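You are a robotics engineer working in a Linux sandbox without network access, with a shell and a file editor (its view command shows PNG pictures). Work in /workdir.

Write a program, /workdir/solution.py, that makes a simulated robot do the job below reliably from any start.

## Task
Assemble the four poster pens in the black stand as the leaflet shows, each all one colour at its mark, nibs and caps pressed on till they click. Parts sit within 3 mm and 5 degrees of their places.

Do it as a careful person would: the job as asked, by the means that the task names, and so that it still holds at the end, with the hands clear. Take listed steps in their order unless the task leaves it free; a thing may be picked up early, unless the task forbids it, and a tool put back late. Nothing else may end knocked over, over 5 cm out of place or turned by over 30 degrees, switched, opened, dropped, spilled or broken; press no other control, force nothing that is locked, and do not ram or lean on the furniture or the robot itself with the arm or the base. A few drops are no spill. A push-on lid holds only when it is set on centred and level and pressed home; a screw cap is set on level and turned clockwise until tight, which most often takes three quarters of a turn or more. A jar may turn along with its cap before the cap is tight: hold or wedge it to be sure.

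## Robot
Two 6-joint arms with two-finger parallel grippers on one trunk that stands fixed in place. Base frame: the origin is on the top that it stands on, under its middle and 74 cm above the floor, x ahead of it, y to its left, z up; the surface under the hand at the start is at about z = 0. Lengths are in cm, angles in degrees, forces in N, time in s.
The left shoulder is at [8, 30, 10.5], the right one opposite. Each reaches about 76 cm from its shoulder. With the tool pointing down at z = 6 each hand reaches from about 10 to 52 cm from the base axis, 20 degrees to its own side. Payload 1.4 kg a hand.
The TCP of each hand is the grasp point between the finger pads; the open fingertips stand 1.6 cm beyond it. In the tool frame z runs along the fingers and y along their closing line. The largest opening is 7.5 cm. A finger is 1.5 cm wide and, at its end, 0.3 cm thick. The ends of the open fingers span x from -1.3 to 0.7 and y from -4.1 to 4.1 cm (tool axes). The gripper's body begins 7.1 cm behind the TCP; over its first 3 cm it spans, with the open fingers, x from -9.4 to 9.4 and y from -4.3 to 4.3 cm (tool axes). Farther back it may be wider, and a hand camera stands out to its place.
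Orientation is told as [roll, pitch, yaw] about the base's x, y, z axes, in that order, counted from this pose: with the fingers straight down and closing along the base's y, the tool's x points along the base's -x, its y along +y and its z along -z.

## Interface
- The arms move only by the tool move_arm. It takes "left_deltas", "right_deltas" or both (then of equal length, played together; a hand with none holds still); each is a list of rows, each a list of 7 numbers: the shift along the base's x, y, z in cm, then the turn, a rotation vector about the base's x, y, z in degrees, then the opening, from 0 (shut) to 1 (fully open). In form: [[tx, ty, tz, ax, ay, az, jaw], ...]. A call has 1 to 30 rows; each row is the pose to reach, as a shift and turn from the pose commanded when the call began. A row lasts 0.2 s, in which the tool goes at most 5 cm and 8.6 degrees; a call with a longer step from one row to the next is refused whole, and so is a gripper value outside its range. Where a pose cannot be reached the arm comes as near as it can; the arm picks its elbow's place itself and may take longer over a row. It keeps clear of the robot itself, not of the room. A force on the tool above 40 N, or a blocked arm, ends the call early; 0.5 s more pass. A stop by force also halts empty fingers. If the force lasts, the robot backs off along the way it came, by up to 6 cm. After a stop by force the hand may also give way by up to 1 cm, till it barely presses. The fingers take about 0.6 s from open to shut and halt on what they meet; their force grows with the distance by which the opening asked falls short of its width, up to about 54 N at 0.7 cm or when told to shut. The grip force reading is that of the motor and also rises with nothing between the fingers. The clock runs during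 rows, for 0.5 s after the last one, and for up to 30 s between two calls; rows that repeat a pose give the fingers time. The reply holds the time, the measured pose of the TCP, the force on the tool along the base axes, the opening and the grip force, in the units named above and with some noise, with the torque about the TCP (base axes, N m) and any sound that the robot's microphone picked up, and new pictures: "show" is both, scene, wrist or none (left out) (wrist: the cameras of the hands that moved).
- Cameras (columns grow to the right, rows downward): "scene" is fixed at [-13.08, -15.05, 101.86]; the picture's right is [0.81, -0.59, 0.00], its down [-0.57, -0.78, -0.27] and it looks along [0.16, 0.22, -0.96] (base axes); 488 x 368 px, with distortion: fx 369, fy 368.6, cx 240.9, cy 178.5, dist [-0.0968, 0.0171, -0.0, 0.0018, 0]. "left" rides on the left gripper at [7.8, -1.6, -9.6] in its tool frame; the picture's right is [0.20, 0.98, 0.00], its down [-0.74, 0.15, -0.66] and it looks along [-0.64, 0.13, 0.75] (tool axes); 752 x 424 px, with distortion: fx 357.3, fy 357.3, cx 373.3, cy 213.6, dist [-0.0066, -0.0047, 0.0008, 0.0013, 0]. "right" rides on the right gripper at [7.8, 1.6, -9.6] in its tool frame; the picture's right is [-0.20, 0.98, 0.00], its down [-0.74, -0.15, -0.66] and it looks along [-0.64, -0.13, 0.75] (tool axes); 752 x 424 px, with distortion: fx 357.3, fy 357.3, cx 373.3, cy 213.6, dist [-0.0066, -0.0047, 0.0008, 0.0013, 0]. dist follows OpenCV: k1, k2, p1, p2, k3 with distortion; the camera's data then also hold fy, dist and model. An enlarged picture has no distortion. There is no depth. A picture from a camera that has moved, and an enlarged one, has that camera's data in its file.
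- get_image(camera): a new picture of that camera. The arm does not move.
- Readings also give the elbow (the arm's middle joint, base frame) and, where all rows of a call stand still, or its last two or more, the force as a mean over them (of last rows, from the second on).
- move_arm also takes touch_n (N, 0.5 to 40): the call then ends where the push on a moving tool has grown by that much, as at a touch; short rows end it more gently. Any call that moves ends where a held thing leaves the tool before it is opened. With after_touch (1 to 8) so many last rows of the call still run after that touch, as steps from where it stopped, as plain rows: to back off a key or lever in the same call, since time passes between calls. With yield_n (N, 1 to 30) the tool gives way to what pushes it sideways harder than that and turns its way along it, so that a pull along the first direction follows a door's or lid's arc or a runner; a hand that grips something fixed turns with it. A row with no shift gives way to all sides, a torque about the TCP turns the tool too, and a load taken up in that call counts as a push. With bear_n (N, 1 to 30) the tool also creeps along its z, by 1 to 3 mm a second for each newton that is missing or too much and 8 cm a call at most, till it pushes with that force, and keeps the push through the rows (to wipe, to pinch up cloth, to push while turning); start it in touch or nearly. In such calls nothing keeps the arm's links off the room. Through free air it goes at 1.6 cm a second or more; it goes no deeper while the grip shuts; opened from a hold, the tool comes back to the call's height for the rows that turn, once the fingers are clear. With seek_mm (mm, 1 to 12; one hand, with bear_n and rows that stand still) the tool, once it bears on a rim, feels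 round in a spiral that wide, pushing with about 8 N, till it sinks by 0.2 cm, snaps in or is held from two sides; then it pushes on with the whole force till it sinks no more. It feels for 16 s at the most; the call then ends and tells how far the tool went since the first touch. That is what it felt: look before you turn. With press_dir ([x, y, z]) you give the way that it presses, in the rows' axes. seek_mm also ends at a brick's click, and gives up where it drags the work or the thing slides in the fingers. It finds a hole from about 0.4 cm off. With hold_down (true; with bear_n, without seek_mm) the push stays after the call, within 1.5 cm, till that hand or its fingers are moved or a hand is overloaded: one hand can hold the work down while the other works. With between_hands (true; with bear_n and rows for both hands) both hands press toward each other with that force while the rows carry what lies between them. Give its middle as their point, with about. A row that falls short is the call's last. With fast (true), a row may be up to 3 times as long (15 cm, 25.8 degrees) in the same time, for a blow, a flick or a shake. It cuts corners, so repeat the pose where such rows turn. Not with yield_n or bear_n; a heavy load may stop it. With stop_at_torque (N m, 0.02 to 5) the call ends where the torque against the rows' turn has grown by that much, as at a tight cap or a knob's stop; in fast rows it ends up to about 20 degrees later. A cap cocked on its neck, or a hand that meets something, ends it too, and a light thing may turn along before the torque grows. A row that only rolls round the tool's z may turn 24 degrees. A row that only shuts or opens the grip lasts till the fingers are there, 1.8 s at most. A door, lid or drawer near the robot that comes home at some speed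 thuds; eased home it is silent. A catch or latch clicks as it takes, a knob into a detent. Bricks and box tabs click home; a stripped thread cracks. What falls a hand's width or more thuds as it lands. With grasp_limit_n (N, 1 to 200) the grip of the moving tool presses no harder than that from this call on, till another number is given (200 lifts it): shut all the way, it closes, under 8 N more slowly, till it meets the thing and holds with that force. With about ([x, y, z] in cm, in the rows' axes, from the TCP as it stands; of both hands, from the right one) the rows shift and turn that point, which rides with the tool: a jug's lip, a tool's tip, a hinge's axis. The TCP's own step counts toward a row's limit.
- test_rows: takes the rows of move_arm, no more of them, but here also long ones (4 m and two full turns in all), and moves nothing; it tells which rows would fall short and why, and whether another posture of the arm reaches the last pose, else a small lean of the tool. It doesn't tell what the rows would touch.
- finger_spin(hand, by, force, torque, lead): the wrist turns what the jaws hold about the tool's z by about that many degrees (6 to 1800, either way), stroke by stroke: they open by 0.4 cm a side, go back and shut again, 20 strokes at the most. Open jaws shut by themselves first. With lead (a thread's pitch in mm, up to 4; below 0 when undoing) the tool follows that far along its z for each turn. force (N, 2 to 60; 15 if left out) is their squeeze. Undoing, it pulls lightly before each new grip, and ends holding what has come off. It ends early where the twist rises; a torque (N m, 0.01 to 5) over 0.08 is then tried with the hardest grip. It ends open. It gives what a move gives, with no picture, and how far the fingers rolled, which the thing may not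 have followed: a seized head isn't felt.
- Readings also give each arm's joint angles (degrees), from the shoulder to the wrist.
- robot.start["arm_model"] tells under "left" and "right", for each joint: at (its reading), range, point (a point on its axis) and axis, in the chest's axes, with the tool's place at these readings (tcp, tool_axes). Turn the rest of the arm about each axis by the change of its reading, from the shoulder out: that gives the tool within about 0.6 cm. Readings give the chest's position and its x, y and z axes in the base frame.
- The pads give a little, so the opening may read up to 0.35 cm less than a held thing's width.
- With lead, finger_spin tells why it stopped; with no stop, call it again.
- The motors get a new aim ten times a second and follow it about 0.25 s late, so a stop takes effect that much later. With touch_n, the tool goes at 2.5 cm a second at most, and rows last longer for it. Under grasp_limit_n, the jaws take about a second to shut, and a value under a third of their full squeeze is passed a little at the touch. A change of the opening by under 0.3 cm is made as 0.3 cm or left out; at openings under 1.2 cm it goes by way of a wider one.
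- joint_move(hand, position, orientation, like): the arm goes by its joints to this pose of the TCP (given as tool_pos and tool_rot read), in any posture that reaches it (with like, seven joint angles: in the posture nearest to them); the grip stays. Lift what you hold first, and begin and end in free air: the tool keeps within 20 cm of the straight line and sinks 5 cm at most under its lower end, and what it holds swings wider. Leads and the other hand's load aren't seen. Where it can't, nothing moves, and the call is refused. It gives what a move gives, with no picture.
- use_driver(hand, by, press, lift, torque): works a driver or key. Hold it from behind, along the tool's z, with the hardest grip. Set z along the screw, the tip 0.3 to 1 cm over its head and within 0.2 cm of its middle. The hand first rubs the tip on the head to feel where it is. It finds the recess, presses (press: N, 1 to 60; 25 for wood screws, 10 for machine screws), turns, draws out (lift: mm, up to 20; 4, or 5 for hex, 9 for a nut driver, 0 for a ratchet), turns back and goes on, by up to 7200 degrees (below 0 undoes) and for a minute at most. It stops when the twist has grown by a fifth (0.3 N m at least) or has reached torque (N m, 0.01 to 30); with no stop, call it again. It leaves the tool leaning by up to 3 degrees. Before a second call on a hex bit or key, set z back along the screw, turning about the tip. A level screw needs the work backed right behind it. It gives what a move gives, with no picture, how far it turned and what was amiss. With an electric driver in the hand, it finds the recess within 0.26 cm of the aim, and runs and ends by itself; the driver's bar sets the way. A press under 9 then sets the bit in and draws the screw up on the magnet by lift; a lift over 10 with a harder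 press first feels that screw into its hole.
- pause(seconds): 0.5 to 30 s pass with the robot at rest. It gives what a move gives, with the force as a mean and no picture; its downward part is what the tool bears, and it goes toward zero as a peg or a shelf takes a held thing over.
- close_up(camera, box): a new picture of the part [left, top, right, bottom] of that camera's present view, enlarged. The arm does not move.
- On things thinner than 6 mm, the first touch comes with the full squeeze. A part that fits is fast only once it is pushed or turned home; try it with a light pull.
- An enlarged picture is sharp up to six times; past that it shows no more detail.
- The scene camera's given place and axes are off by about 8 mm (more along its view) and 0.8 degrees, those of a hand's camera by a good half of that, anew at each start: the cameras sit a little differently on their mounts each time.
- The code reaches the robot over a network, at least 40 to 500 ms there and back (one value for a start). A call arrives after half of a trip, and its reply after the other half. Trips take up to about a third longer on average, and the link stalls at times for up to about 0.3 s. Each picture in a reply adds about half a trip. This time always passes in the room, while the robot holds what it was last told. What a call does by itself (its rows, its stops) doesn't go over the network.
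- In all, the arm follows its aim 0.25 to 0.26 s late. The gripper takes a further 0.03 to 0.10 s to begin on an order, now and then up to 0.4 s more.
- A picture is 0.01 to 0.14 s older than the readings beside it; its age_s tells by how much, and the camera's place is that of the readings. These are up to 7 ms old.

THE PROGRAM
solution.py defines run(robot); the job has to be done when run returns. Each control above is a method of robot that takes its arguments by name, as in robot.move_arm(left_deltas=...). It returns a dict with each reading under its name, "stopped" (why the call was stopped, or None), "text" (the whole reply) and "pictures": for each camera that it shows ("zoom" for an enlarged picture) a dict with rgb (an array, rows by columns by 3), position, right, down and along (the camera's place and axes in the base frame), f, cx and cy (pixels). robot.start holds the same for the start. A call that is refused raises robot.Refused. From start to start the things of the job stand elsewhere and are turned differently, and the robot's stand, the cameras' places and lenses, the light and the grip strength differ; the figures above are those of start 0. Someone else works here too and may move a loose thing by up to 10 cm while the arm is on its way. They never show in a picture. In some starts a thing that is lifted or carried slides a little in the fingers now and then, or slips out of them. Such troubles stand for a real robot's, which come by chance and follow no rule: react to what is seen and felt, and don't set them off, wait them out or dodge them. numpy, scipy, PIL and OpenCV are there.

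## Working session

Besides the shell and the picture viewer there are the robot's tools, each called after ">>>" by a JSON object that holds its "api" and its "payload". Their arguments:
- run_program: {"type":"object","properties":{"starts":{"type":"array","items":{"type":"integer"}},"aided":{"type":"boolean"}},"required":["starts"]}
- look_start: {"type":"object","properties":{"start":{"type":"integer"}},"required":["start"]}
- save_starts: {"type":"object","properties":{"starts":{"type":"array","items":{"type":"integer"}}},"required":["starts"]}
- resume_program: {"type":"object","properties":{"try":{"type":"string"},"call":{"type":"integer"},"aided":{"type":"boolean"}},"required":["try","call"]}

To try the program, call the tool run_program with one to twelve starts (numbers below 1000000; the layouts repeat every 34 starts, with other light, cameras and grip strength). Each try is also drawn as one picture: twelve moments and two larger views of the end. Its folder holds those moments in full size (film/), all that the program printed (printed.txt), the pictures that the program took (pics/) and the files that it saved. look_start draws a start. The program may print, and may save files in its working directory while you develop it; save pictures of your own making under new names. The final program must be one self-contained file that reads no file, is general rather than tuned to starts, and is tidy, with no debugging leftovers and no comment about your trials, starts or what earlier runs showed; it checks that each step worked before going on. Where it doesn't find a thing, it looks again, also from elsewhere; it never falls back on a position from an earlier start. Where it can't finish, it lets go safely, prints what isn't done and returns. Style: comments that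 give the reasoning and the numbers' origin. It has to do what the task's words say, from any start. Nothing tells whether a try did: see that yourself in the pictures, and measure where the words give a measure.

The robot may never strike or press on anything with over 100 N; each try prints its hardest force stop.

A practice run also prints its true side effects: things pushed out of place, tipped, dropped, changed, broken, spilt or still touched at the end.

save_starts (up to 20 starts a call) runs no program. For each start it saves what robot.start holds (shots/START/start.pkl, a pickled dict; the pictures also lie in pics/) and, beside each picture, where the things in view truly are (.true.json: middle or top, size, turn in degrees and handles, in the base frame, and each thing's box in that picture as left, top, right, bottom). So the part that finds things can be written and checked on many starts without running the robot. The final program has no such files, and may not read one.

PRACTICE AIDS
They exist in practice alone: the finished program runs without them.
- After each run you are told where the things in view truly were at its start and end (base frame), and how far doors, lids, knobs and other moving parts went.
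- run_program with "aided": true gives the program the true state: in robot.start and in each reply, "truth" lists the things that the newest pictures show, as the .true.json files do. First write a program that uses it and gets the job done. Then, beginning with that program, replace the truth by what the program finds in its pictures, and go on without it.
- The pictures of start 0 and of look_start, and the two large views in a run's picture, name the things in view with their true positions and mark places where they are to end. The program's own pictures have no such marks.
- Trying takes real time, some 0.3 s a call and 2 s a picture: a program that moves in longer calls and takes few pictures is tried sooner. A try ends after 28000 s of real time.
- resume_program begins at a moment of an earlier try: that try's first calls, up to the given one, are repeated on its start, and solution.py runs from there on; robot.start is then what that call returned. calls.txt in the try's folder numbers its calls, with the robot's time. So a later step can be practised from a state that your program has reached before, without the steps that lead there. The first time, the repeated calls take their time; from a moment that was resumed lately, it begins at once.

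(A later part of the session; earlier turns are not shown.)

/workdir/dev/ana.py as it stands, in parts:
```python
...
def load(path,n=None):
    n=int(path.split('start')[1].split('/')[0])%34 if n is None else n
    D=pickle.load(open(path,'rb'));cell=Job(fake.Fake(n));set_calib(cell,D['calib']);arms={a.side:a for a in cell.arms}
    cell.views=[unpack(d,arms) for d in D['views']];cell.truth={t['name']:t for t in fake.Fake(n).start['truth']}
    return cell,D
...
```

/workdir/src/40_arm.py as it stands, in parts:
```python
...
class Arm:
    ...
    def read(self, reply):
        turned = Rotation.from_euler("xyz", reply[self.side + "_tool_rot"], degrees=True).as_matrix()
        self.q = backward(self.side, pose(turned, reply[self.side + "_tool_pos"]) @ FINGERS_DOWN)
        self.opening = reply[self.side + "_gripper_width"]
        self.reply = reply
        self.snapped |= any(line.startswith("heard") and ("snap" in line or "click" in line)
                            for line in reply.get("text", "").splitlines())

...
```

```bash
cd /workdir && cat src/40_arm.py src/50_parts.py
```

```text
# ------------------------------------------------------------------------------------------------
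# One arm: its readings, its calibration and its moves
# ------------------------------------------------------------------------------------------------

class Trouble(Exception):
    """A step did not work out; the caller looks again and retries."""


class Arm:
    def __init__(self, robot, side):
        self.robot, self.side = robot, side
        self.lens = Lens(robot.start["pictures"][side])
        self.white = np.ones(3)
        self.mount = self.finger_mount = nominal_mount(side)
        # The calibration, and a correction of it that holds where the hand is now.
        self.errors, self.base, self.local = np.zeros(6), np.eye(4), np.eye(4)
        self.part, self.held = None, None  # what it holds, and that thing's pose in the tool frame
        self.rough = self.snapped = self.adrift = False
        self.refused = []  # postures at which the robot would not go on
        self.read(robot.start)
        self.home, self.command, self.jaw = self.q.copy(), self.q.copy(), self.opening

    def read(self, reply):
        turned = Rotation.from_euler("xyz", reply[self.side + "_tool_rot"], degrees=True).as_matrix()
        self.q = backward(self.side, pose(turned, reply[self.side + "_tool_pos"]) @ FINGERS_DOWN)
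        self.opening = reply[self.side + "_gripper_width"]
        self.reply = reply
        self.snapped |= any(line.startswith("heard") and ("snap" in line or "click" in line)
                            for line in reply.get("text", "").splitlines())

    def true_links(self, q):
        return [self.local @ self.base @ frame for frame in links(self.side, q + self.errors + sag(q))]

    def true_tool(self, q):
        return self.local @ self.base @ forward(self.side, q + self.errors + sag(q))

    def joints_for(self, tool):
        q = backward(self.side, inverse(self.local @ self.base) @ tool) - self.errors
        return q - sag(q - sag(q))

    @property
    def tool(self):
        return self.true_tool(self.q)

    def play(self, rows, jaw=None, **options):
        """Commands these joint poses, one every 0.2 s."""
        self.jaw = self.jaw if jaw is None else jaw
        for first in range(0, len(rows), 30):
            chunk = np.array(rows[first:first + 30])
            steps = step_between(forward(self.side, self.command), forward(self.side, chunk))
            deltas = np.c_[steps, np.full(len(chunk), np.clip(self.jaw / FULL_OPENING, 0, 1))].tolist()
            try:
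                reply = self.robot.move_arm(**{self.side + "_deltas": deltas}, **options)
            except self.robot.Refused as refusal:
                raise Trouble("the %s arm refused a move: %s" % (self.side, refusal)) from refusal
            self.read(reply)
            self.command = chunk[-1]
            note_text(reply, self)
            if reply["stopped"] or "out of reach" in reply["text"]:
                note("STOP", [l for l in reply["text"].split("\n") if "reach" in l], reply["stopped"], chunk[-1])
                self.refused += [self.q.copy()] * ("robot's body" in reply["text"])
                self.command, self.adrift = self.q.copy(), True  # where the command stopped is not told
                return False
        return True

    def follow(self, way, speed=2.5):
        rows = []
        for a, b in zip([self.command, *way[1:]], way[1:]):
            q = np.linspace(a, b, 20)
            steps = step_between(forward(self.side, q[:-1]), forward(self.side, q[1:]))
            count = int(19 * max(length(steps[:, :3]).max() / speed, length(steps[:, 3:]).max() / (2.8 * speed))) + 1
            rows += list(np.linspace(a, b, count + 1)[1:])
        if not self.play(rows + rows[-1:]):
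            return False
        if self.adrift:  # only this control takes a pose rather than a step
            at = forward(self.side, self.command) @ FINGERS_DOWN
            angles = Rotation.from_matrix(at[:3, :3]).as_euler("xyz", degrees=True)
            with contextlib.suppress(self.robot.Refused):
                self.read(self.robot.joint_move(hand=self.side, position=at[:3, 3].tolist(), orientation=angles.tolist(),
                                                like=list(self.reply[self.side + "_joint angles"])))
                note("resync", self.q - self.command)
                self.adrift = False
        return True

    def slide(self, goal, speed=0.8, **options):
        """Moves the tool along a straight line. The command keeps its lead over the reading, which is
        what gravity and friction take; so repeating the move makes up for what is left."""
        step = step_between(self.tool, goal)
        count = int(max(length(step[:3]), length(step[3:]) / 4) / speed) + 1
        rows = self.joints_for(stepped(self.tool, step * np.linspace(0, 1, count + 1)[1:, None]))
        if joint_room(rows).min() < -1:
            raise Trouble("the %s arm cannot reach" % self.side)
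        if not self.play(rows[[*range(count), -1]] + self.command - self.q, **options):
            raise Trouble("the %s arm was stopped" % self.side)
        note_miss(self.miss(goal))
        return self.miss(goal)

    def miss(self, goal):
        """How far the held part's foot, or else the fingertips, still have to go."""
        point = [self.held[:3, 3] if self.part else FINGERTIP]
        return (carry(goal, point) - carry(self.tool, point))[0]

    def settle(self, goal, within, tries):
        """Repeats a move till it ends near enough (sideways, in height): the joints stick and slip."""
        for _ in range(tries):
            miss = self.slide(goal)
            if length(miss[:2]) < within[0] and abs(miss[2]) < within[1]:
                return True
        return False

    def set_jaw(self, opening, **options):
        change = abs(opening - self.jaw)
        if 0.03 < change < 0.35:  # the gripper does not make small changes
            self.play([self.command], jaw=opening + 0.7)
        if change > 0.03 or options:
            self.play([self.command], jaw=opening, **options)

    def look(self):
        picture = self.robot.get_image(camera=self.side)["pictures"][self.side]
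        white = white_of(picture["rgb"])
        self.white = self.white if white is None else white
        return View(picture, self)

    def zoom(self, px, times):
        half = self.lens.size / 2 / times
        middle = np.clip(px, half, self.lens.size - half)
        box = [int(v) for v in np.r_[middle - half, middle + half]]
        return View(self.robot.close_up(camera=self.side, box=box)["pictures"]["zoom"], self)

    def frame(self, points, margin):
        """An enlarged picture of these points, with a margin in cm round them."""
        points = carry(inverse(self.tool @ self.mount), points)
        px, spare = self.lens.pixels(points), margin * self.lens.f / points[:, 2:]
        low, high = np.maximum((px - spare).min(0), 0), np.minimum((px + spare).max(0), self.lens.size)
        return self.zoom((low + high) / 2, np.clip((self.lens.size / np.maximum(high - low, 1)).min(), 1.2, 5))

# ------------------------------------------------------------------------------------------------
# The pens' parts are turned shapes. A part's frame lies at the end that goes down, z along its axis.
# ------------------------------------------------------------------------------------------------

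AIR, TINTED, WHITE, MOUTH = range(4)


class Shape:
    """profile: radius, height and the look of the surface from there on, from the bottom to the top."""

    def __init__(self, name, profile, rods, sunk, lying):
        self.name, self.rods, self.sunk, self.lying = name, rods, sunk, lying
        self.r, self.z, looks = np.array(profile, float).T
        self.looks, self.length, self.radius = looks[:-1].astype(int), self.z[-1], self.r.max()
        self.slopes = unit(np.c_[np.diff(self.r), np.diff(self.z)])
        self.normals = self.slopes[:, ::-1] * [1, -1]
        self.rings = np.array([circle(z * Z, r, 16)[0] for r, z in zip(self.r, self.z)])

    def balls(self, at):
        return np.vstack([ball_chain(*carry(at, [low * Z, high * Z]), radius, int((high - low) / radius) + 2)
                          for radius, low, high in self.rods])

    def hull(self, at):
        return carry(at, self.rings.reshape(-1, 3))

    def middle(self, at):
        return carry(at, [self.length / 2 * Z])[0]

    def end_for_end(self, at):
        return at @ shift(self.length * Z) @ turn(1, 180)

    def cast(self, eye, rays):
        """How far these unit rays go till they hit the shape (inf if they miss), and what they hit."""
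        (nr, nz), r0, z0 = self.normals.T, self.r[:-1], self.z[:-1]
        # On a cone, nr * radius = level - nz * z; squared, that is a quadratic in the distance.
        level, climb = nr * r0 + nz * (z0 - eye[2]), -nz * rays[:, 2:]
        a = nr**2 * (rays[:, :2] ** 2).sum(1, keepdims=True) - climb**2
        b = nr**2 * (rays[:, :2] @ eye[:2])[:, None] - level * climb
        root = b**2 - a * (nr**2 * (eye[:2] @ eye[:2]) - level**2)
        far = (-b + np.array([-1, 1])[:, None, None] * np.sqrt(np.maximum(root, 0))) / np.where(abs(a) < 1e-12, 1e-12, a)
        hits = eye + far[..., None] * rays[:, None]
        dr, dz = length(hits[..., :2]) - r0, hits[..., 2] - z0
        run = dr * self.slopes[:, 0] + dz * self.slopes[:, 1]
        on = (abs(dr * nr + dz * nz) < 1e-4) & (run >= 0) & (run <= np.hypot(np.diff(self.r), np.diff(self.z)))
        far = np.where(on, far, np.inf).min(0)
        return far.min(1), np.where(np.isfinite(far.min(1)), self.looks[far.argmin(1)], AIR)

    def edges(self, eye, blur):
        """Outline and colour borders as seen from eye: points, tangents, outward directions, inner look.

        Edges of strips that look narrower than the angle blur (radians) are left out."""
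        heading, away = np.arctan2(eye[1], eye[0]), np.hypot(*eye[:2]) + 1e-9
        pieces = []
        for k, (nr, nz) in enumerate(self.normals):
            count = int(abs(self.z[k + 1] - self.z[k]) * (9 if self.length < 5 else 5))
            cosine = (nr * self.r[k] + nz * (self.z[k] - eye[2])) / (nr * away) if count else 1
            for side in (-1, 1) if abs(cosine) < 1 else ():
                angle, share = heading + side * np.arccos(cosine), (np.arange(count)[:, None] + 0.5) / count
                radial = np.array([np.cos(angle), np.sin(angle), 0])
                a, b = (self.r[j] * radial + self.z[j] * Z for j in (k, k + 1))
                pieces.append((a + share * (b - a), np.tile(unit(b - a), (count, 1)),
                               np.tile(nr * radial + nz * Z, (count, 1)), np.full(count, self.looks[k])))
        for k in range(1, len(self.looks)):
            points, tangents, radial = circle(self.z[k] * Z, self.r[k], int(8 + 44 * self.r[k]))
            below, above = (nr * radial + nz * Z for nr, nz in self.normals[k - 1:k + 1])
            faces = [((eye - points) * normal).sum(1) > 0 for normal in (below, above)]
            (dr, dz), (next_dr, next_dz) = self.slopes[k - 1:k + 1]
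            looks = self.looks[k - 1:k + 1]
            rim = (faces[0] != faces[1]) & (dr * next_dz - dz * next_dr > 0)
            pieces.append((points[rim], tangents[rim], (below + above)[rim], np.where(faces[0], *looks)[rim]))
            onward, both = (dr + next_dr) * radial + (dz + next_dz) * Z, faces[0] & faces[1]
            for inner, sign in zip(looks, (1, -1)) if looks[0] != looks[1] else ():
                if inner == MOUTH or MOUTH not in looks:
                    pieces.append((points[both], tangents[both], sign * onward[both], np.full(both.sum(), inner)))
        points, tangents, outward, looks = map(np.concatenate, zip(*pieces))
        rays = unit(points - eye)
        across = unit(np.cross(rays, tangents))
        across *= np.sign((across * outward).sum(1, keepdims=True))
        free = self.cast(eye, unit(rays + 3e-4 * across))[0] > length(points - eye) - 0.15
        free &= self.cast(eye, unit(rays - blur * across))[1] == looks
        return points[free], tangents[free], outward[free], looks[free]


# Measured in enlarged pictures. The rods (radius, from, to) stand in for the shape as an obstacle.
BARREL = Shape("barrel", [(0, 0, TINTED), (0.82, 0, TINTED), (0.9, 0.1, TINTED), (0.9, 5.73, WHITE), (0.9, 6.34, TINTED),
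                          (0.9, 9.2, TINTED), (0.715, 9.2, MOUTH), (0, 9.2, AIR)], [(0.9, 0, 9.2)], 1.8, (90, 75, 105))
CORE = Shape("core", [(0, 0, TINTED), (0.51, 0, TINTED), (0.58, 0.12, TINTED), (0.58, 7.78, TINTED), (0.51, 7.9, TINTED),
                      (0, 7.9, AIR)], [(0.58, 0, 7.9)], 1.8, (90, 72))
NIB = Shape("nib", [(0, 0, WHITE), (0.5, 0, WHITE), (0.63, 0.15, WHITE), (0.63, 0.8, WHITE), (0.9, 0.8, TINTED),
                    (0.9, 1.08, WHITE), (0.68, 1.08, WHITE), (0.68, 2.4, WHITE), (0.405, 3.1, WHITE), (0.32, 3.1, TINTED),
                    (0.32, 3.6, TINTED), (0.095, 4.1, TINTED), (0, 4.1, AIR)],
            [(0.67, 0, 2.6), (0.9, 0.8, 1.1), (0.4, 2.6, 4.1)], 0.8, (99, 70, 120))
CAP = Shape("cap", [(0, 0, MOUTH), (0.76, 0, TINTED), (0.975, 0, TINTED), (0.975, 3.75, TINTED), (0.88, 4.0, TINTED),
                    (0, 4.0, AIR)], [(0.98, 0, 4.0)], 0, (90, 60, 120))
SHAPES = (BARREL, CORE, NIB, CAP)


class Part:
    def __init__(self, shape, colour):
        self.shape, self.colour, self.name = shape, colour, COLOURS[colour] + " " + shape.name
        self.pose = None  # not known, or in a hand
        self.fitted, self.clicked, self.last_place = False, False, None
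        # It is sought till there is evidence enough for its place (score) and its way round (certainty).
        self.sought, self.score, self.certainty = True, 0, 0
        self.failures = self.moves = 0  # moves: how often it was put down
        self.tried = []  # the tool's poses in which it was to be gripped

    def solids(self, at=None):
        at = self.pose if at is None else at
        return [] if at is None else [Rod(*carry(at, [low * Z, high * Z]), radius, self.colour)
                                      for radius, low, high in self.shape.rods]

    def lose(self, near):
        self.pose, self.last_place = None, near[:3, 3]
        self.sought, self.score, self.fitted, self.clicked = True, 0, False, False

    def move_to(self, at):
        """A core's ends are alike; a cap that is found where it was keeps its way round."""
        stayed = self.pose is not None and length(self.shape.middle(at) - self.shape.middle(self.pose)) < 1.5
        self.certainty = self.certainty * stayed if self.shape is CAP else 1
        axis = Z if self.shape is CORE else self.pose[:3, 2] if self.shape is CAP and stayed else at[:3, 2]
        self.pose = at if at[:3, 2] @ axis >= 0 else self.shape.end_for_end(at)

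    def weigh(self, at, evidence):
        """Adds evidence that at is the right way round; gives the way that is now the likelier."""
        total = min(self.certainty, 1.5) + evidence
        self.certainty = abs(total)
        return at if total >= 0 else self.shape.end_for_end(at)

    def outline(self, solids=()):
        """For fit_outline; solids are what may hide the part."""

        def outline(view, at):
            points, tangents, outward, looks = self.shape.edges(view.eye_in(at), 4 / view.f[0])
            seen = view.sees(carry(at, points), solids, 0.06)
            looks = looks[seen, None]

            def suits(inner, outer):
                own, beyond = (colour_shares(side, view.white)[..., self.colour] for side in (inner, outer))
                pale = ramp(inner.min(-1) / (inner.max(-1) + 1), 0.45, 0.65) * ramp(inner.max(-1), 45, 75)
                # The glossy sides mirror the table; there, the colour 4 pixels further in has to do.
                change = np.log((inner + 8) / (outer + 8)) @ TINTS[self.colour]
                own = np.maximum(own, np.pad(own, ((0, 0), (8, 0)))[:, :-8] * ramp(change, 0.03, 0.15))
                return np.select([looks == TINTED, looks == WHITE], [own * (1 - 0.5 * beyond), pale],
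                                 0.4 + 0.6 * beyond * brighter_outside(inner, outer))

            return points[seen], tangents[seen], outward[seen], suits

        return outline
```

```bash
cd /workdir && cat src/60_cell.py; cat dev/common.py dev/worlds.py
```

```text
# ------------------------------------------------------------------------------------------------
# The work cell: what is known of the room, and how to get about in it and look at it
# ------------------------------------------------------------------------------------------------

# The hands keep to the near part of the table, which they can survey. What lies beyond counts as filled.
NEAR_AREA = grid(np.arange(10, 35, 4), np.arange(-30, 80, 4), [1])
BEYOND = [Box(shift([67, 0, 0]), (60, 260, 26)), Box(shift([76, 0, 20]), (50, 260, 80)),
          Box(shift([-27, 0, 0]), (40, 260, 40))]
# Until the survey is done: no part is taller than 11 cm, and a leaflet may lean back behind them.
UNSURVEYED = [Box(shift([40, 0, 0]), (64, 260, 22)), Box(shift([31.5, 40, 0]) @ turn(1, 27) @ shift([6, 0, 16]), (12, 124, 32))]


# The merit above which a fit is taken for the part; false fits seldom pass 0.4.
SURE = {BARREL: 0.62, CORE: 0.7, NIB: 0.52, CAP: 0.7}
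STAND = "stand"


def parked(side):
    """Folded up high and turned outward, clear of the other arm's way."""
    return np.array([92 * SIDES[side], -22, 85, 72, 0, 0], float)


class Cell:
    def __init__(self, robot):
        self.random = np.random.default_rng(0)
        self.arms = [Arm(robot, side) for side in SIDES]
        self.views, self.stand, self.leaflet, self.racks = [], None, None, []
        self.parts = {(shape, colour): Part(shape, colour) for shape in SHAPES for colour in range(4)}
        self.surveyed, self.sightings = False, []

    def other(self, arm):
        return self.arms[arm is self.arms[0]]

    def solids(self, without=()):
        """All that stands on the table, but for the given parts and racks (or STAND)."""
        solids = robot_body() + ([self.leaflet] if self.leaflet else [])
        solids += [rack.solid for rack in self.racks if rack not in without] + self.pegs()
        if self.stand is not None and STAND not in without:
            solids.append(Box(self.stand @ shift(Z * STAND_SIZE[2] / 2), STAND_SIZE))
        return solids + [solid for part in self.parts.values() if part not in without for solid in part.solids()]

    def pegs(self):
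        """The bare pegs: in the row where caps stand, across from the nibs."""
        pegs = []
        for rack in self.racks:
            feet = [(part.shape, carry(inverse(rack.top), part.pose[None, :3, 3])[0]) for part in self.parts.values()
                    if part.pose is not None and part.pose[2, 2] > 0.99 and rack.under(part.pose[None, :3, 3])[0]]
            rack.peg_side = np.sign(sum(foot[1] * ((shape is CAP) - (shape is NIB)) for shape, foot in feet)) or rack.peg_side
            rows = [ROW_Y * rack.peg_side] if rack.peg_side else [-ROW_Y, ROW_Y]
            pegs += [Rod(*carry(rack.top, [place, place + PEG_HEIGHT * Z]), PEG_RADIUS) for place in grid(SLOT_X, rows, [0])
                     if rack.height == RACK_HEIGHTS[0] and all(length((foot - place)[:2]) > 1 for _, foot in feet)]
        return pegs

    def screens(self):
        """What hides the table, or shows the pens' colours without being a part."""
        marks = [Box(self.stand @ shift([0, MARK_Y, MARK_TOP]), (18, 2, 0.1))]
        return robot_body() + marks + ([self.leaflet] if self.leaflet else [])

    def support(self, points):
        """The height of the surface under these points."""
        on_stand = (abs(carry(inverse(self.stand), points)[..., :2]) < STAND_SIZE[:2] / 2).all(-1)
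        return np.max([on_stand * STAND_SIZE[2]] + [rack.under(points) * rack.height for rack in self.racks], 0)

    def seats(self, part):
        """The poses in which the part would stand in a rack or in the stand."""
        feet = [foot for rack in self.racks for foot in rack.seats(part.shape)]
        feet += list(carry(self.stand, grid(SLOT_X, [HOLE_Y], [HOLE_FLOOR]))) * (part.shape is BARREL)
        return [shift(foot) for foot in feet]

    def rested(self, view, part, at):
        """The pose slid along the line of sight till the part rests, since its size tells its distance
        less well; None if nothing is there to rest on."""
        shape, middle, lowest = part.shape, part.shape.middle(at), part.shape.hull(at)[:, 2].min()
        holes = [seat[2, 3] for seat in self.seats(part) if at[2, 2] > 0.98 and length(seat[:2, 3] - at[:2, 3]) < 3.5]
        sight, furniture = middle - view.camera[:3, 3], self.solids(self.parts.values())
        levels = {0, *(holes or self.support(shape.hull(at)))}
        for level in sorted((level for level in levels if abs(lowest - level) < 1.2), key=lambda level: abs(lowest - level)):
            rest = shift(-sight * (lowest - level) / min(sight[2], -0.4 * length(sight))) @ at
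            axis = carry(rest, np.linspace(0.5, shape.length - 0.5, 8)[:, None] * Z)
            if level in holes or min(solid.distance(axis).min() for solid in furniture if solid.span > 3) > -0.2:
                return rest
        return None

    def arm_solids(self, arm, q):
        """An arm as rods, for the other one to keep off."""
        frames = arm.true_links(q)
        joints = [frames[k][:3, 3] for k in (1, 2, 3)] + [carry(frames[5], [[0, 0, 3]])[0], frames[6][:3, 3]]
        hand = Box(frames[6] @ shift([0.5, 0, -6]), (21, 9, 15))
        return [Rod(a - 3 * unit(b - a), b + 3 * unit(b - a), 6) for a, b in zip(joints, joints[1:4])] + [hand]

    def space(self, arm, opening, without=(), other_at=None):
        other = self.other(arm)
        solids = self.solids(without) + BEYOND + ([] if self.surveyed else UNSURVEYED)
        solids += self.arm_solids(other, other.q if other_at is None else other_at)
        return Space(arm, opening, solids, arm.part is not None and arm.part not in without)

    def go(self, arm, goal):
        """Takes an arm to these joint angles; the other one is parked first."""
        other = self.other(arm)
        if abs(other.q - parked(other.side)).max() > 8:
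            self.travel(other, parked(other.side))
        self.travel(arm, goal)

    def travel(self, arm, goal):
        way = self.space(arm, arm.opening).path(arm.q, goal, self.random)
        note(*["NO WAY", arm.side, arm.q, goal, arm.held] * (way is None))
        arm.local = np.eye(4)
        if way is None or not arm.follow(way):
            raise Trouble("the %s arm found no free way" % arm.side)

    def viewpoints(self, arm, targets, distances, elevations, count):
        """Free postures in which the camera has one of the targets above or beside the fingertips."""
        tries, draw = 60 * count, self.random.uniform
        aims = targets[self.random.integers(len(targets), size=tries)]
        cameras = (shift(aims) @ turn(2, draw(-180, 180, tries)) @ turn(1, 90 + draw(*elevations, tries))
                   @ turn(2, draw(0, 180, tries)) @ shift(-Z * draw(*distances, (tries, 1)))
                   @ turn(1, draw(-30, 30, tries)) @ turn(0, draw(-22, 5, tries)))
        q = arm.joints_for(cameras @ inverse(arm.mount))
        q = q[(joint_room(q) > 4) & (self.surveyed | (arm.true_tool(q)[:, 2, 3] > 15))][:4 * count]
        space = self.space(arm, FULL_OPENING, other_at=parked(self.other(arm).side))
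        return q[space.clearance(q) > (2 if self.surveyed else 2.9)][:count]

    def sight_lines(self, arm, q, points):
        """From the points to the camera in each posture; and which of them the picture would show."""
        tools = arm.true_tool(q)
        cameras = tools @ arm.mount
        shown = arm.lens.inside(arm.lens.pixels(carry(inverse(cameras), points)), 12)
        in_hand = carry(inverse(tools), points)
        shown[shown] = ~behind_hand(in_hand[shown], arm.mount[:3, 3], arm.opening, 0.3)
        return cameras[:, None, :3, 3] - points, shown

    def look_over(self, points, earlier, distances=(22, 40)):
        """Takes the picture that adds most to the earlier views of these points."""
        seen = [(view.camera[:3, 3] - points, view.sees(points, self.solids())) for view in earlier]
        best = (0, None, None)
        for arm in self.arms:
            q = self.viewpoints(arm, points, distances, (45, 90), 120)
            if not len(q):
                continue
            lines, shown = self.sight_lines(arm, q, points)
            gain = shown * ramp(length(lines), 60, 24) * ramp(unit(lines)[..., 2], 0.4, 0.75)
            for line, was_seen in seen:  # a view from nearly the same side adds little
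                again = 0.35 + 0.6 * ramp(angle_between(lines, line), 35, 10)
                gain = gain * (1 - again * was_seen * ramp(length(line), 55, 28))
            for k in np.argsort(-gain.sum(1))[:12]:
                score = gain[k] @ ~in_shadow(points, points[0] + lines[k, 0], self.solids(), 0.1)
                score *= 1 if abs(arm.q - parked(arm.side)).max() > 8 else 0.8  # changing arms takes time
                best = max(best, (score, arm, q[k]), key=lambda option: option[0])
        if best[1] is None:
            raise Trouble("no place to look from")
        self.go(best[1], best[2])
        self.views.append(best[1].look())
        return self.views[-1]

    def measure_mounts(self):
        for arm in self.arms:
            views = [arm.look()]
            for opening in (4.5, 1.5):
                arm.play([arm.command] * 4, jaw=opening)
                views.append(arm.look())
            views.append(arm.zoom(views[-1].project(arm.tool[:3, 3]), 2.5))
            arm.mount = arm.finger_mount = find_mount(views)[0]
            # Folding up before turning keeps the hand above all that has not been seen yet.
            arm.follow([arm.q, np.r_[arm.q[0], parked(arm.side)[1:]], parked(arm.side)])

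    def sight_stand(self, view):
        """A sighting of the stand from where the arm is, or None; from afar the picture is enlarged."""
        fit = find_stand(view)
        middle = self.stand if fit is None else fit.pose
        views = [view]
        if middle is not None and length(middle[:3, 3] - view.camera[:3, 3]) > 28:
            views.append(view.arm.zoom(view.project(middle[:3, 3] + 3 * Z), length(middle[:3, 3] - view.camera[:3, 3]) / 19))
            fit = find_stand(views[1]) or fit
        if fit is None:
            return None
        fit = fit_outline(views, stand_outline(), fit.pose, [2] * 3 + [6] * 3, 0.15)
        # The leaflet shows stands too, but none of them level and on the table.
        if fit.found < 0.7 or abs(fit.pose[2, 3]) > 4 or angle_between(fit.pose[:3, 2], Z) > 12:
            return None
        return 0, view, inverse(view.camera) @ fit.pose, fit.covariance

    def recalibrate(self):
        marks, misfits = calibrate(self.arms, [self.stand] + [rack.top for rack in self.racks], self.sightings)
        self.stand, self.racks = marks[0], [Rack(top) for top in marks[1:]]
        for view in self.views:
            view.place()
        return misfits

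    def calibrate_on_stand(self):
        for _ in range(14):
            sighting = self.sight_stand(self.look_over(NEAR_AREA, self.views, (30, 45)))
            if sighting:
                self.stand, self.sightings = levelled(sighting[1].camera @ sighting[2]), [sighting]
                self.recalibrate()
                break
        else:
            raise Trouble("the stand is nowhere to be seen")
        for arm in (sighting[1].arm, self.other(sighting[1].arm)):
            tried = [view.q for _, view, _, _ in self.sightings if view.arm is arm]
            blocking = robot_body() + self.arm_solids(self.other(arm), parked(self.other(arm).side))
            for _ in range(12):
                if sum(view.arm is arm for _, view, _, _ in self.sightings) >= 5:
                    break
                # Postures as unlike each other as can be tell the most about the joints.
                marks = carry(self.stand, grid(SLOT_X, [MARK_Y, HOLE_Y], [MARK_TOP]))
                far = max(36, length(self.stand[:2, 3] - [6, 30 * SIDES[arm.side]]) - 15)
                q = self.viewpoints(arm, marks[2:6], (19, far), (30, 90), 200)
                if not len(q):
                    continue
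                lines, shown = self.sight_lines(arm, q, marks)
                novelty = np.min([length(q - old) for old in tried], 0) if tried else 200 - length(q - arm.q)
                order = np.argsort(-novelty * shown.mean(1) ** 3)[:40]
                tried.append(q[min(order, key=lambda k: in_shadow(marks, marks[0] + lines[k, 0], blocking, 0.5).sum() // 2)])
                self.go(arm, tried[-1])
                self.views.append(arm.look())
                sighting = self.sight_stand(self.views[-1])
                if sighting:
                    self.sightings.append(sighting)
                    self.recalibrate()

    def find_furniture(self):
        """The leaflet and the racks; the racks then extend the calibration to where the parts are."""
        area = NEAR_AREA[abs(NEAR_AREA[:, 1] - self.stand[1, 3]) < 40]
        for count in (4, 3, 3, 3):
            for _ in range(count):
                self.look_over(area, self.views)
            self.leaflet = find_leaflet(self.views, self.random)
            self.racks = find_racks(self.views, self.screens())
            if self.leaflet and len(self.racks) == 2:
                break
        for number, rack in enumerate(self.racks, 1):
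            corners = carry(rack.top, grid([-9, 0, 9], [-4.5, 4.5], [0]))
            for arm in self.arms:
                for view in best_views([view for view in self.views if view.arm is arm], corners, self.screens(), 4):
                    fit = sight_rack(view, rack)
                    if fit:
                        self.sightings.append((number, view, inverse(view.camera) @ fit.pose, 2 * fit.covariance))
        self.recalibrate()
        self.leaflet = find_leaflet(self.views, self.random)

    def suspects(self, view, wanted):
        """Pixels and places of the patches in the wanted parts' colours that nothing known explains."""
        unknown = unexplained(view, self.screens(), self.parts.values())
        spots = np.array([px for colour in {part.colour for part in wanted if part.sought}
                          for px, _ in patches(view, colour, unknown)]).reshape(-1, 2)
        places = on_plane(view, spots, 2)
        near = abs(places[:, 0] - 21) < 23
        return spots[near], places[near]

    def scan(self, wanted, area, count, witnesses=()):
        """Looks for the wanted parts from up to count places, enlarging every patch that may be one.

        witnesses are earlier pictures that still hold."""
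        earlier = []
        while len(earlier) < count and any(part.sought for part in wanted):
            hints = [self.suspects(view, wanted)[1] for view in earlier]
            view = self.look_over(np.vstack([area] + 4 * hints), earlier, (20, 32))
            earlier.append(view)
            done = []
            for _ in range(5):
                spots, places = self.suspects(view, wanted)
                far = length(places - view.camera[:3, 3])
                new = (far < 45) & ~np.any([(abs(spots - middle) < reach).all(1) for middle, reach in done], 0)
                if not new.any():
                    break
                # A window of about 23 x 13 cm round the patch that has most others near it.
                spots, times = spots[new], np.clip(far[new].mean() / 11, 1.6, 4)
                reach = view.size / 2 / times - 3 * view.f[0] / far[new].mean()
                near = (abs(spots - spots[:, None]) < 1.3 * reach).all(-1)
                group = spots[near[near.sum(1).argmax()]]
                done.append(((group.min(0) + group.max(0)) / 2, 1.01 * np.maximum(reach, 0)))
                self.identify(view.arm.zoom(done[-1][0], times), wanted, [*witnesses, *earlier])
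        for part in wanted:
            part.sought &= part.pose is None

    def survey(self):
        self.measure_mounts()
        self.calibrate_on_stand()
        self.find_furniture()
        self.scan(list(self.parts.values()), NEAR_AREA[abs(NEAR_AREA[:, 1] - self.stand[1, 3]) < 40], 12, self.views[:])
        self.surveyed = True

    def search(self, part):
        """Looks for a part round where it was last, then everywhere."""
        if part.last_place is not None:
            self.find_rack_again(part)
            area = grid(np.arange(-10, 11, 2.5), np.arange(-10, 11, 2.5), [1]) + part.last_place * [1, 1, 0]
            self.scan([part], area[area[:, 0] > 5], 4)
        self.scan([part], grid(np.arange(2, 40, 4), np.arange(-40, 84, 4), [1]), 12)
        if part.pose is None:
            raise Trouble("the %s is nowhere to be seen" % part.name)

    def find_rack_again(self, part):
        """A part that is not in its place may have gone with its rack; then so have the others."""
        for rack in [rack for rack in self.racks if rack.under(part.last_place[None])[0]]:
            area, views = grid(np.arange(-15, 16, 3), np.arange(-15, 16, 3), [0]) + rack.top[:3, 3], []
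            while len(views) < 4 and not any(sight_rack(view, rack) for view in views):
                views.append(self.look_over(area, views, (26, 38)))
            for found in find_racks(views, self.screens()) if len(views) == 4 else ():
                if found.height == rack.height:
                    top = min(found.top, found.top @ turn(2, 180), key=lambda top: angle_between(top[:3, 0], rack.top[:3, 0]))
                    move = top @ inverse(rack.top)
                    note("rack moved", step_between(rack.top, top))
                    for other in self.parts.values():
                        if other.pose is not None and rack.under(other.pose[None, :3, 3])[0]:
                            other.pose = move @ other.pose
                    part.last_place = carry(move, [part.last_place])[0]
                    self.racks[self.racks.index(rack)] = Rack(top)

    def find_stand_again(self):
        """Finds the stand after it may have been moved; what is in it goes along."""
        area, earlier = grid(np.arange(-12, 13, 4), np.arange(-12, 13, 4), [4]) + self.stand[:3, 3], []
        for _ in range(6):
            earlier.append(self.look_over(area, earlier, (28, 40)))
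            sighting = self.sight_stand(earlier[-1])
            if sighting:
                move = levelled(earlier[-1].camera @ sighting[2]) @ inverse(self.stand)
                note("stand moved", step_between(self.stand, move @ self.stand))
                self.stand = move @ self.stand
                for part in self.parts.values():
                    part.pose = move @ part.pose if part.fitted else part.pose
                return
        raise Trouble("the stand is nowhere to be seen")

    def finds(self, view, part, unknown, solids):
        """The part's best fits anywhere in a picture, each with the pose in which it would rest."""
        starts = [at for at in self.seats(part) if likeness(view, part, at, solids) > 0.35]
        for px, area in patches(view, part.colour, unknown):
            if (area < 2.2) if part.shape is NIB else (area > 1.2):
                starts += guesses(view, part, px, unknown, self.support)
        fits = sorted((fit_part([view], part, at, solids) for at in starts), key=lambda fit: -fit.merit)
        rests = [(fit, self.rested(view, part, fit.pose)) for fit in fits if fit.merit > 0.3]
        return [(fit, at) for fit, at in rests if at is not None][:3]

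    def identify(self, view, wanted, witnesses):
        for shape in (BARREL, CORE, CAP, NIB):  # the larger parts first, so that they explain their patches
            missing = [part for part in wanted if part.shape is shape and part.sought]
            unknown = unexplained(view, self.screens(), self.parts.values()) if missing else None
            for part in missing:
                solids = self.solids([other for other in self.parts.values() if other.sought])
                for fit, at in self.finds(view, part, unknown, solids):
                    at = next((seat for seat in self.seats(part) if at[2, 2] > 0.98 and length(seat[:3, 3] - at[:3, 3]) < 1.2), at)
                    score = fit.merit + borne_out(witnesses, view, part, at, solids)
                    note_fit("seen", view, part, fit)
                    note("   score", score)
                    # For false finds the two merits add up to 1.1 at the most, for true ones mostly to over 1.4.
                    if score > max(part.score, 1.05):
                        part.score = score
                        part.move_to(at)
                if part.pose is not None:
                    part.pose = part.weigh(part.pose, way_round(view, part, part.pose, solids))
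                    part.sought = part.score < 1.35 or part.certainty < 1


import pickle
np.set_printoptions(precision=2, suppress=True, linewidth=170)
def pack(v): return dict(rgb=cv2.imencode('.png',v.rgb)[1],f=v.f,centre=v.centre,dist=v.dist,q=v.q,opening=v.opening,side=v.arm.side,white=v.white)
def calib_of(cell): return dict(arms={a.side:(a.errors,a.base,a.mount,a.finger_mount) for a in cell.arms},racks=[r.top for r in cell.racks],parts={p.name:p.pose for p in cell.parts.values()},fitted=[p.name for p in cell.parts.values() if p.fitted],stand=cell.stand,leaflet=None if cell.leaflet is None else (cell.leaflet.pose,cell.leaflet.half*2))
def set_calib(cell,c):
    for a in cell.arms: a.errors,a.base,a.mount,a.finger_mount=[np.array(x) for x in c['arms'][a.side]]
    cell.stand=np.array(c['stand']);cell.racks=[Rack(t) for t in c.get('racks',[])]
    for p in cell.parts.values(): p.pose=c.get('parts',{}).get(p.name);p.sought=p.pose is None;p.fitted=p.name in c.get('fitted',[])
    if c['leaflet'] is not None: cell.leaflet=Box(np.array(c['leaflet'][0]),c['leaflet'][1],.3)
import base64
def resumed(robot,blob):
    for side in SIDES:
        if side not in robot.start.get('pictures',{}): robot.start.setdefault('pictures',{})[side]=robot.get_image(camera=side)['pictures'][side]
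    cell=Job(robot);cell.surveyed=True;set_calib(cell,pickle.loads(base64.b64decode(blob)));return cell
LOG=[];SHOTS=[]
def note(*a):
    if not a: return
    LOG.append(' '.join(str(np.round(x,2)) if isinstance(x,(float,np.floating,np.ndarray)) else str(x) for x in a))
    if globals().get('ECHO'): print(LOG[-1])
def note_miss(m,tag=''):
    t='%s(%d %d %d)'%(tag,*np.round(m*100))
    if LOG and LOG[-1].startswith('   miss'): LOG[-1]+=' '+t
    else: LOG.append('   miss '+t)
TRACE=[]
def note_text(reply,arm):
    TRACE.append((arm.side,arm.command.copy(),arm.q.copy(),len(LOG),reply["time_s"],reply[arm.side+"_ft_force"]))
    for l in reply['text'].split('\n'):
        if not l.startswith(('stops so','left_','right_','time_s','chest','left joints','right joints')) and l.strip() and not l.startswith(('Moved','moved')): note('  TEXT',l[:200])
def note_fit(what,view,part,fit):
    if fit is None: return
    if not hasattr(view,'shot'): view.shot=1;SHOTS.append((pack(view),view.arm.local.copy(),[]))
    SHOTS[-1][2].append((what,part.name,inverse(view.camera)@fit.pose))
    note(what,'#%d'%(len(SHOTS)-1),part.name,'m%.2f f%.2f n%d'%(getattr(fit,'merit',0),fit.found,fit.count),fit.pose[:3,3],'tilt %.1f'%angle_between(fit.pose[:3,2],Z))
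def dump(cell,name='state.pkl'):
    open('log.txt','w').write('\n'.join(LOG)+'\n')
    pickle.dump(dict(calib=calib_of(cell),views=[pack(v) for v in cell.views],trace=TRACE,shots=SHOTS),open(name,'wb'))
exec(open('/workdir/dev/ana.py').read())
nm={'barrel':'pen barrel','core':'ink core','nib':'pen nib','cap':'pen cap'}
def paths():
    P={}
    for f in sorted(glob.glob('/workdir/runs/02[5-8]_*/state.pkl'))+sorted(glob.glob('/workdir/runs/029_*/state.pkl')): P[int(f.split('start')[1].split('/')[0])%34]=f
    return P
def offset(cell):
    return np.median([carry(p.pose,[p.shape.length/2*Z])[0]-cell.truth[COLOURS[p.colour]+' '+nm[p.shape.name]]['centre'] for p in cell.parts.values() if p.pose is not None and COLOURS[p.colour]+' '+nm[p.shape.name] in cell.truth],0)
def light(path):
    n=int(path.split('start')[1].split('/')[0])%34
    D=pickle.load(open(path,'rb'));cell=Job(fake.Fake(n));set_calib(cell,D['calib']);cell.truth={t['name']:t for t in fake.Fake(n).start['truth']};cell.surveyed=True
    return cell
def world(n):
    if n in (4,7,25,17):
        cell=light('/workdir/runs/%s_start%d/survey.pkl'%('020' if n==17 else '021',n));m=offset(cell)
    else:
        D=pickle.load(open('/workdir/tmp/world%d.pkl'%n,'rb'));cell=Job(fake.Fake(n));set_calib(cell,D['calib']);m=D['offset'];cell.surveyed=True
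        cell.truth={t['name']:t for t in fake.Fake(n).start['truth']}
        if n in (0,9): cell.racks=[r if r.height<2 else Rack(shift([19.99,36.34,2.4] if n==0 else [18.45,65.72,2.4])@pose(r.top[:3,:3])@turn(2,-2*(n==0))) for r in cell.racks]
    S=shift(-m*[1,1,0]);cell.stand=S@cell.stand;cell.racks=[Rack(S@r.top) for r in cell.racks];cell.leaflet=Box(S@cell.leaflet.pose,cell.leaflet.half*2,.3)
    for a in cell.arms: a.base=S@a.base;a.q=parked(a.side);a.command=a.q.copy()
    for p in cell.parts.values():
        p.sought=False
        if p.pose is not None: p.pose=S@p.pose
        else: print('from truth',n,p.name);p.pose=shift(np.array(cell.truth[COLOURS[p.colour]+' '+nm[p.shape.name]]['centre'])-p.shape.length/2*Z)
    return cell
```

```bash
cd /workdir && ls runs | tail -8; cat dev/tr.sh dev/ed.py; for d in runs/029_*; do echo $d; grep -B3 "heard" $d/log.txt | grep -c heard; awk '/^plan/{p=$2" "$3} /^press/{l=$0; if(h){print p, l; h=0}} /heard/{h=1}' $d/log.txt | cut -c1-90; done 2>&1 | head -70
```

```text
028_start32
028_start33
029_start34
029_start35
029_start45
029_start48
029_start53
029_start60
#!/bin/bash
# troubles with the plan before them
for d in "$@"; do echo "== $d"; grep -n "^plan\|TROUBLE\|STOP\|^put down\|^lost\|moved \[\|NO WAY\|^blocked" $d/log.txt | grep -v ":   moved" | cut -c1-130 | awk '{ n=$0; sub(/^[0-9]+:/,"",n); if (n ~ /^plan/) {p=$0; b=0} else if (n ~ /^blocked/) {b++; if (b==3) {print p " BLOCKED3"; }} else { if (p!="") print p; p=""; print $0 } }' | sed 's/ *\[[^]]*\]$//'; done
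def sub(f,*pairs):
    s=open(f).read()
    for a,b in zip(pairs[::2],pairs[1::2]):
        assert a in s,(f,a)
        s=s.replace(a,b)
    open(f,'w').write(s)
def cut(f,a,b,new):
    s=open(f).read();i=s.index(a);j=s.index(b,i) if b else len(s);open(f,'w').write(s[:i]+new+s[j:])
runs/029_start34
8
yellow nib press 30 [-0.09  0.49 -0.56] [0.7, -0.3, 22.8]
blue nib press 18 [-0.02  0.16 -0.08] [-0.3, -0.7, 15.9]
red nib press 18 [ 0.19  0.12 -0.23] [0.5, 0.1, 14.9]
green nib press 21 [0.06 0.44 0.03] [-0.9, 0.4, 19.0]
yellow cap press 24 [ 0.09  0.77 -0.69] [1.5, -1.2, 19.9]
green cap press 18 [ 0.04  0.35 -0.34] [0.6, -1.0, 15.5]
blue cap press 12 [-0.11  0.13 -0.  ] [1.9, -0.1, 9.4]
red cap press 21 [ 0.19  0.31 -0.32] [-0.7, -0.7, 17.1]
runs/029_start35
8
yellow nib press 15 [-0.06 -0.03 -0.04] [0.7, -1.9, 12.1]
red nib press 18 [-0.28 -0.07 -0.31] [-0.5, 0.4, 13.6]
blue nib press 18 [-0.27 -0.33 -0.28] [0.7, 0.1, 14.4]
green nib press 18 [-0.2   0.11 -0.1 ] [-0.5, 0.4, 14.6]
red cap press 21 [-0.61  0.15 -0.41] [0.3, -0.8, 16.0]
yellow cap press 27 [-0.53  0.21 -0.54] [0.4, 0.0, 20.0]
green cap press 15 [-0.24 -0.18 -0.03] [1.1, -0.8, 13.3]
blue cap press 24 [-0.22 -0.22 -0.27] [-0.3, -0.1, 20.2]
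runs/029_start45
7
green nib press 27 [-0.32  0.26 -0.52] [0.1, 0.1, 22.8]
blue nib press 21 [-0.18  0.13 -0.09] [1.6, 0.4, 18.5]
red nib press 15 [ 0.3   0.3  -0.27] [0.2, 0.1, 8.9]
yellow nib press 24 [ 0.05  0.41 -0.28] [0.0, -0.4, 20.7]
green cap press 24 [-0.19  0.55 -0.53] [0.5, -0.6, 20.5]
red cap press 24 [ 0.36  0.65 -0.44] [1.6, -0.1, 21.5]
blue cap press 21 [ 0.01  0.04 -0.38] [0.8, 1.0, 19.4]
runs/029_start48
7
green nib press 15 [-0.09  0.13 -0.06] [0.1, -1.0, 13.1]
blue nib press 27 [-0.17  0.12 -0.32] [0.7, 0.2, 21.8]
red nib press 24 [-0.26 -0.25 -0.14] [-0.2, -1.0, 21.0]
yellow nib press 21 [-0.32 -0.27 -0.18] [0.0, -0.5, 18.1]
yellow cap press 18 [-0.34  0.4  -0.38] [0.8, 0.1, 15.1]
blue cap press 18 [-0.3   0.17 -0.32] [0.1, -1.9, 14.1]
red cap press 27 [-0.21  0.46 -0.53] [0.3, 0.3, 22.3]
runs/029_start53
8
red nib press 24 [-0.01  0.26 -0.29] [1.2, 0.2, 20.5]
yellow nib press 27 [-0.05  0.44 -0.5 ] [-0.6, 0.0, 22.7]
green nib press 33 [-0.12  0.35 -0.45] [0.1, 0.4, 25.7]
blue nib press 15 [-0.19  0.06 -0.01] [0.6, -0.9, 13.1]
red cap press 21 [-0.18  0.37 -0.3 ] [0.5, 0.5, 18.8]
yellow cap press 27 [-0.11  0.46 -0.6 ] [-0.9, 0.5, 22.5]
green cap press 30 [-0.12  0.47 -0.6 ] [0.4, 0.0, 24.4]
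blue cap press 18 [-0.04  0.29 -0.06] [-0.3, 0.1, 16.6]
runs/029_start60
8
yellow nib press 27 [-0.43  0.27 -0.48] [-0.4, 0.3, 22.0]
blue nib press 21 [-0.13  0.22 -0.2 ] [-0.6, -0.7, 18.2]
red nib press 33 [-0.37 -0.01 -0.55] [0.9, 0.7, 28.0]
green nib press 21 [-0.44 -0.09 -0.24] [0.3, 0.6, 17.1]
red cap press 18 [-0.47  0.32 -0.29] [1.0, -1.2, 12.0]
yellow cap press 30 [-0.63  0.42 -0.48] [0.1, -0.8, 23.5]
green cap press 27 [-0.5   0.1  -0.47] [0.4, 0.3, 19.9]
blue cap press 21 [-0.23  0.27 -0.18] [0.1, -0.9, 17.9]
```

```bash
cd /workdir && cat > tmp/f1.py <<'E'
import pickle,glob,numpy as np
np.set_printoptions(precision=1,suppress=True,linewidth=200)
for d in sorted(glob.glob('runs/029_*')):
    D=pickle.load(open(d+'/state.pkl','rb'));L=open(d+'/log.txt').read().split('\n')
    T=D['trace']
    out=[]
    for i,l in enumerate(L):
        if l.startswith('pick lean'):
            f=[t[5][2] for t in T if t[3] in (i+1,i+2)]
            out.append((max(f)-f[0],max(f),l,np.array(f)))
    out.sort(key=lambda o:-o[0])
    print(d,np.array([o[0] for o in out]))
    for o in out[:2]: print('   ',o[2],o[3])
E
python3 tmp/f1.py
```

```text
runs/029_start34 [1.5 1.4 1.2 1.1 1.  0.8 0.7 0.6 0.5 0.4 0.4 0.3 0.2 0.2 0.2 0.1 0.  0.  0.  0.  0. ]
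    pick lean 85 open 1.46 cost 8.46 [ 0.6 -0.2  0.3  2.1  1.5]
    pick lean 31 open 3.25 cost 2.66 [-0.7 -1.1  0.7 -0.9  0.3 -0.5 -0.4]
runs/029_start35 [2.3 1.5 1.5 1.2 1.2 1.1 1.1 1.1 1.  1.  0.6 0.6 0.5 0.5 0.4 0.4 0.1 0.  0.  0.  0.  0.  0.  0. ]
    pick lean 13 open 3.25 cost 0.39 [-1.3  1.   0.9 -0.2  0.5]
    pick lean 13 open 2.66 cost 2.03 [-0.8 -0.1  0.2  0.5 -0.3  0.7]
runs/029_start45 [25.9  1.   0.9  0.8  0.5  0.4  0.3  0.3  0.3  0.   0.   0.   0.   0.   0.   0.   0.   0.   0.   0.   0.   0.   0.   0.   0.   0.   0.   0.   0.   0.   0. ]
    pick lean 180 open 4.35 cost 7.67 [ 0.7  0.   0.5 14.8 26.6  5.5]
    pick lean 19 open 2.66 cost 2.26 [-0.2  0.3 -0.8 -0.2  0.3  0.8]
runs/029_start48 [2.3 2.1 2.  1.8 1.6 1.6 1.4 1.3 1.3 1.2 1.1 1.  0.8 0.6 0.6 0.5 0.3 0.2 0.1 0.1 0.  0. ]
    pick lean 67 open 3.25 cost 3.80 [-0.8  0.2  0.5  1.5]
    pick lean 73 open 2.66 cost 3.68 [-0.5  1.1  0.3  1.6]
runs/029_start53 [3.3 1.8 1.8 1.1 1.1 1.1 1.  1.  0.9 0.8 0.6 0.3 0.3 0.1 0.  0.  0.  0.  0.  0.  0.  0. ]
    pick lean 13 open 3.10 cost 1.14 [0.  0.6 0.2 3.3]
    pick lean 13 open 2.46 cost 1.55 [1.2 1.2 0.9 3. ]
runs/029_start60 [2.2 1.9 1.4 1.3 1.3 1.3 0.9 0.9 0.8 0.7 0.7 0.6 0.5 0.3 0.2 0.2 0.  0.  0.  0.  0.  0.  0. ]
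    pick lean 19 open 2.06 cost 2.92 [-1.   0.2  1.2  0.8  0.2  0.3  0.  -0.6]
    pick lean 25 open 2.46 cost 1.54 [-0.3  0.   0.3  0.3  1.6  1.1]
```

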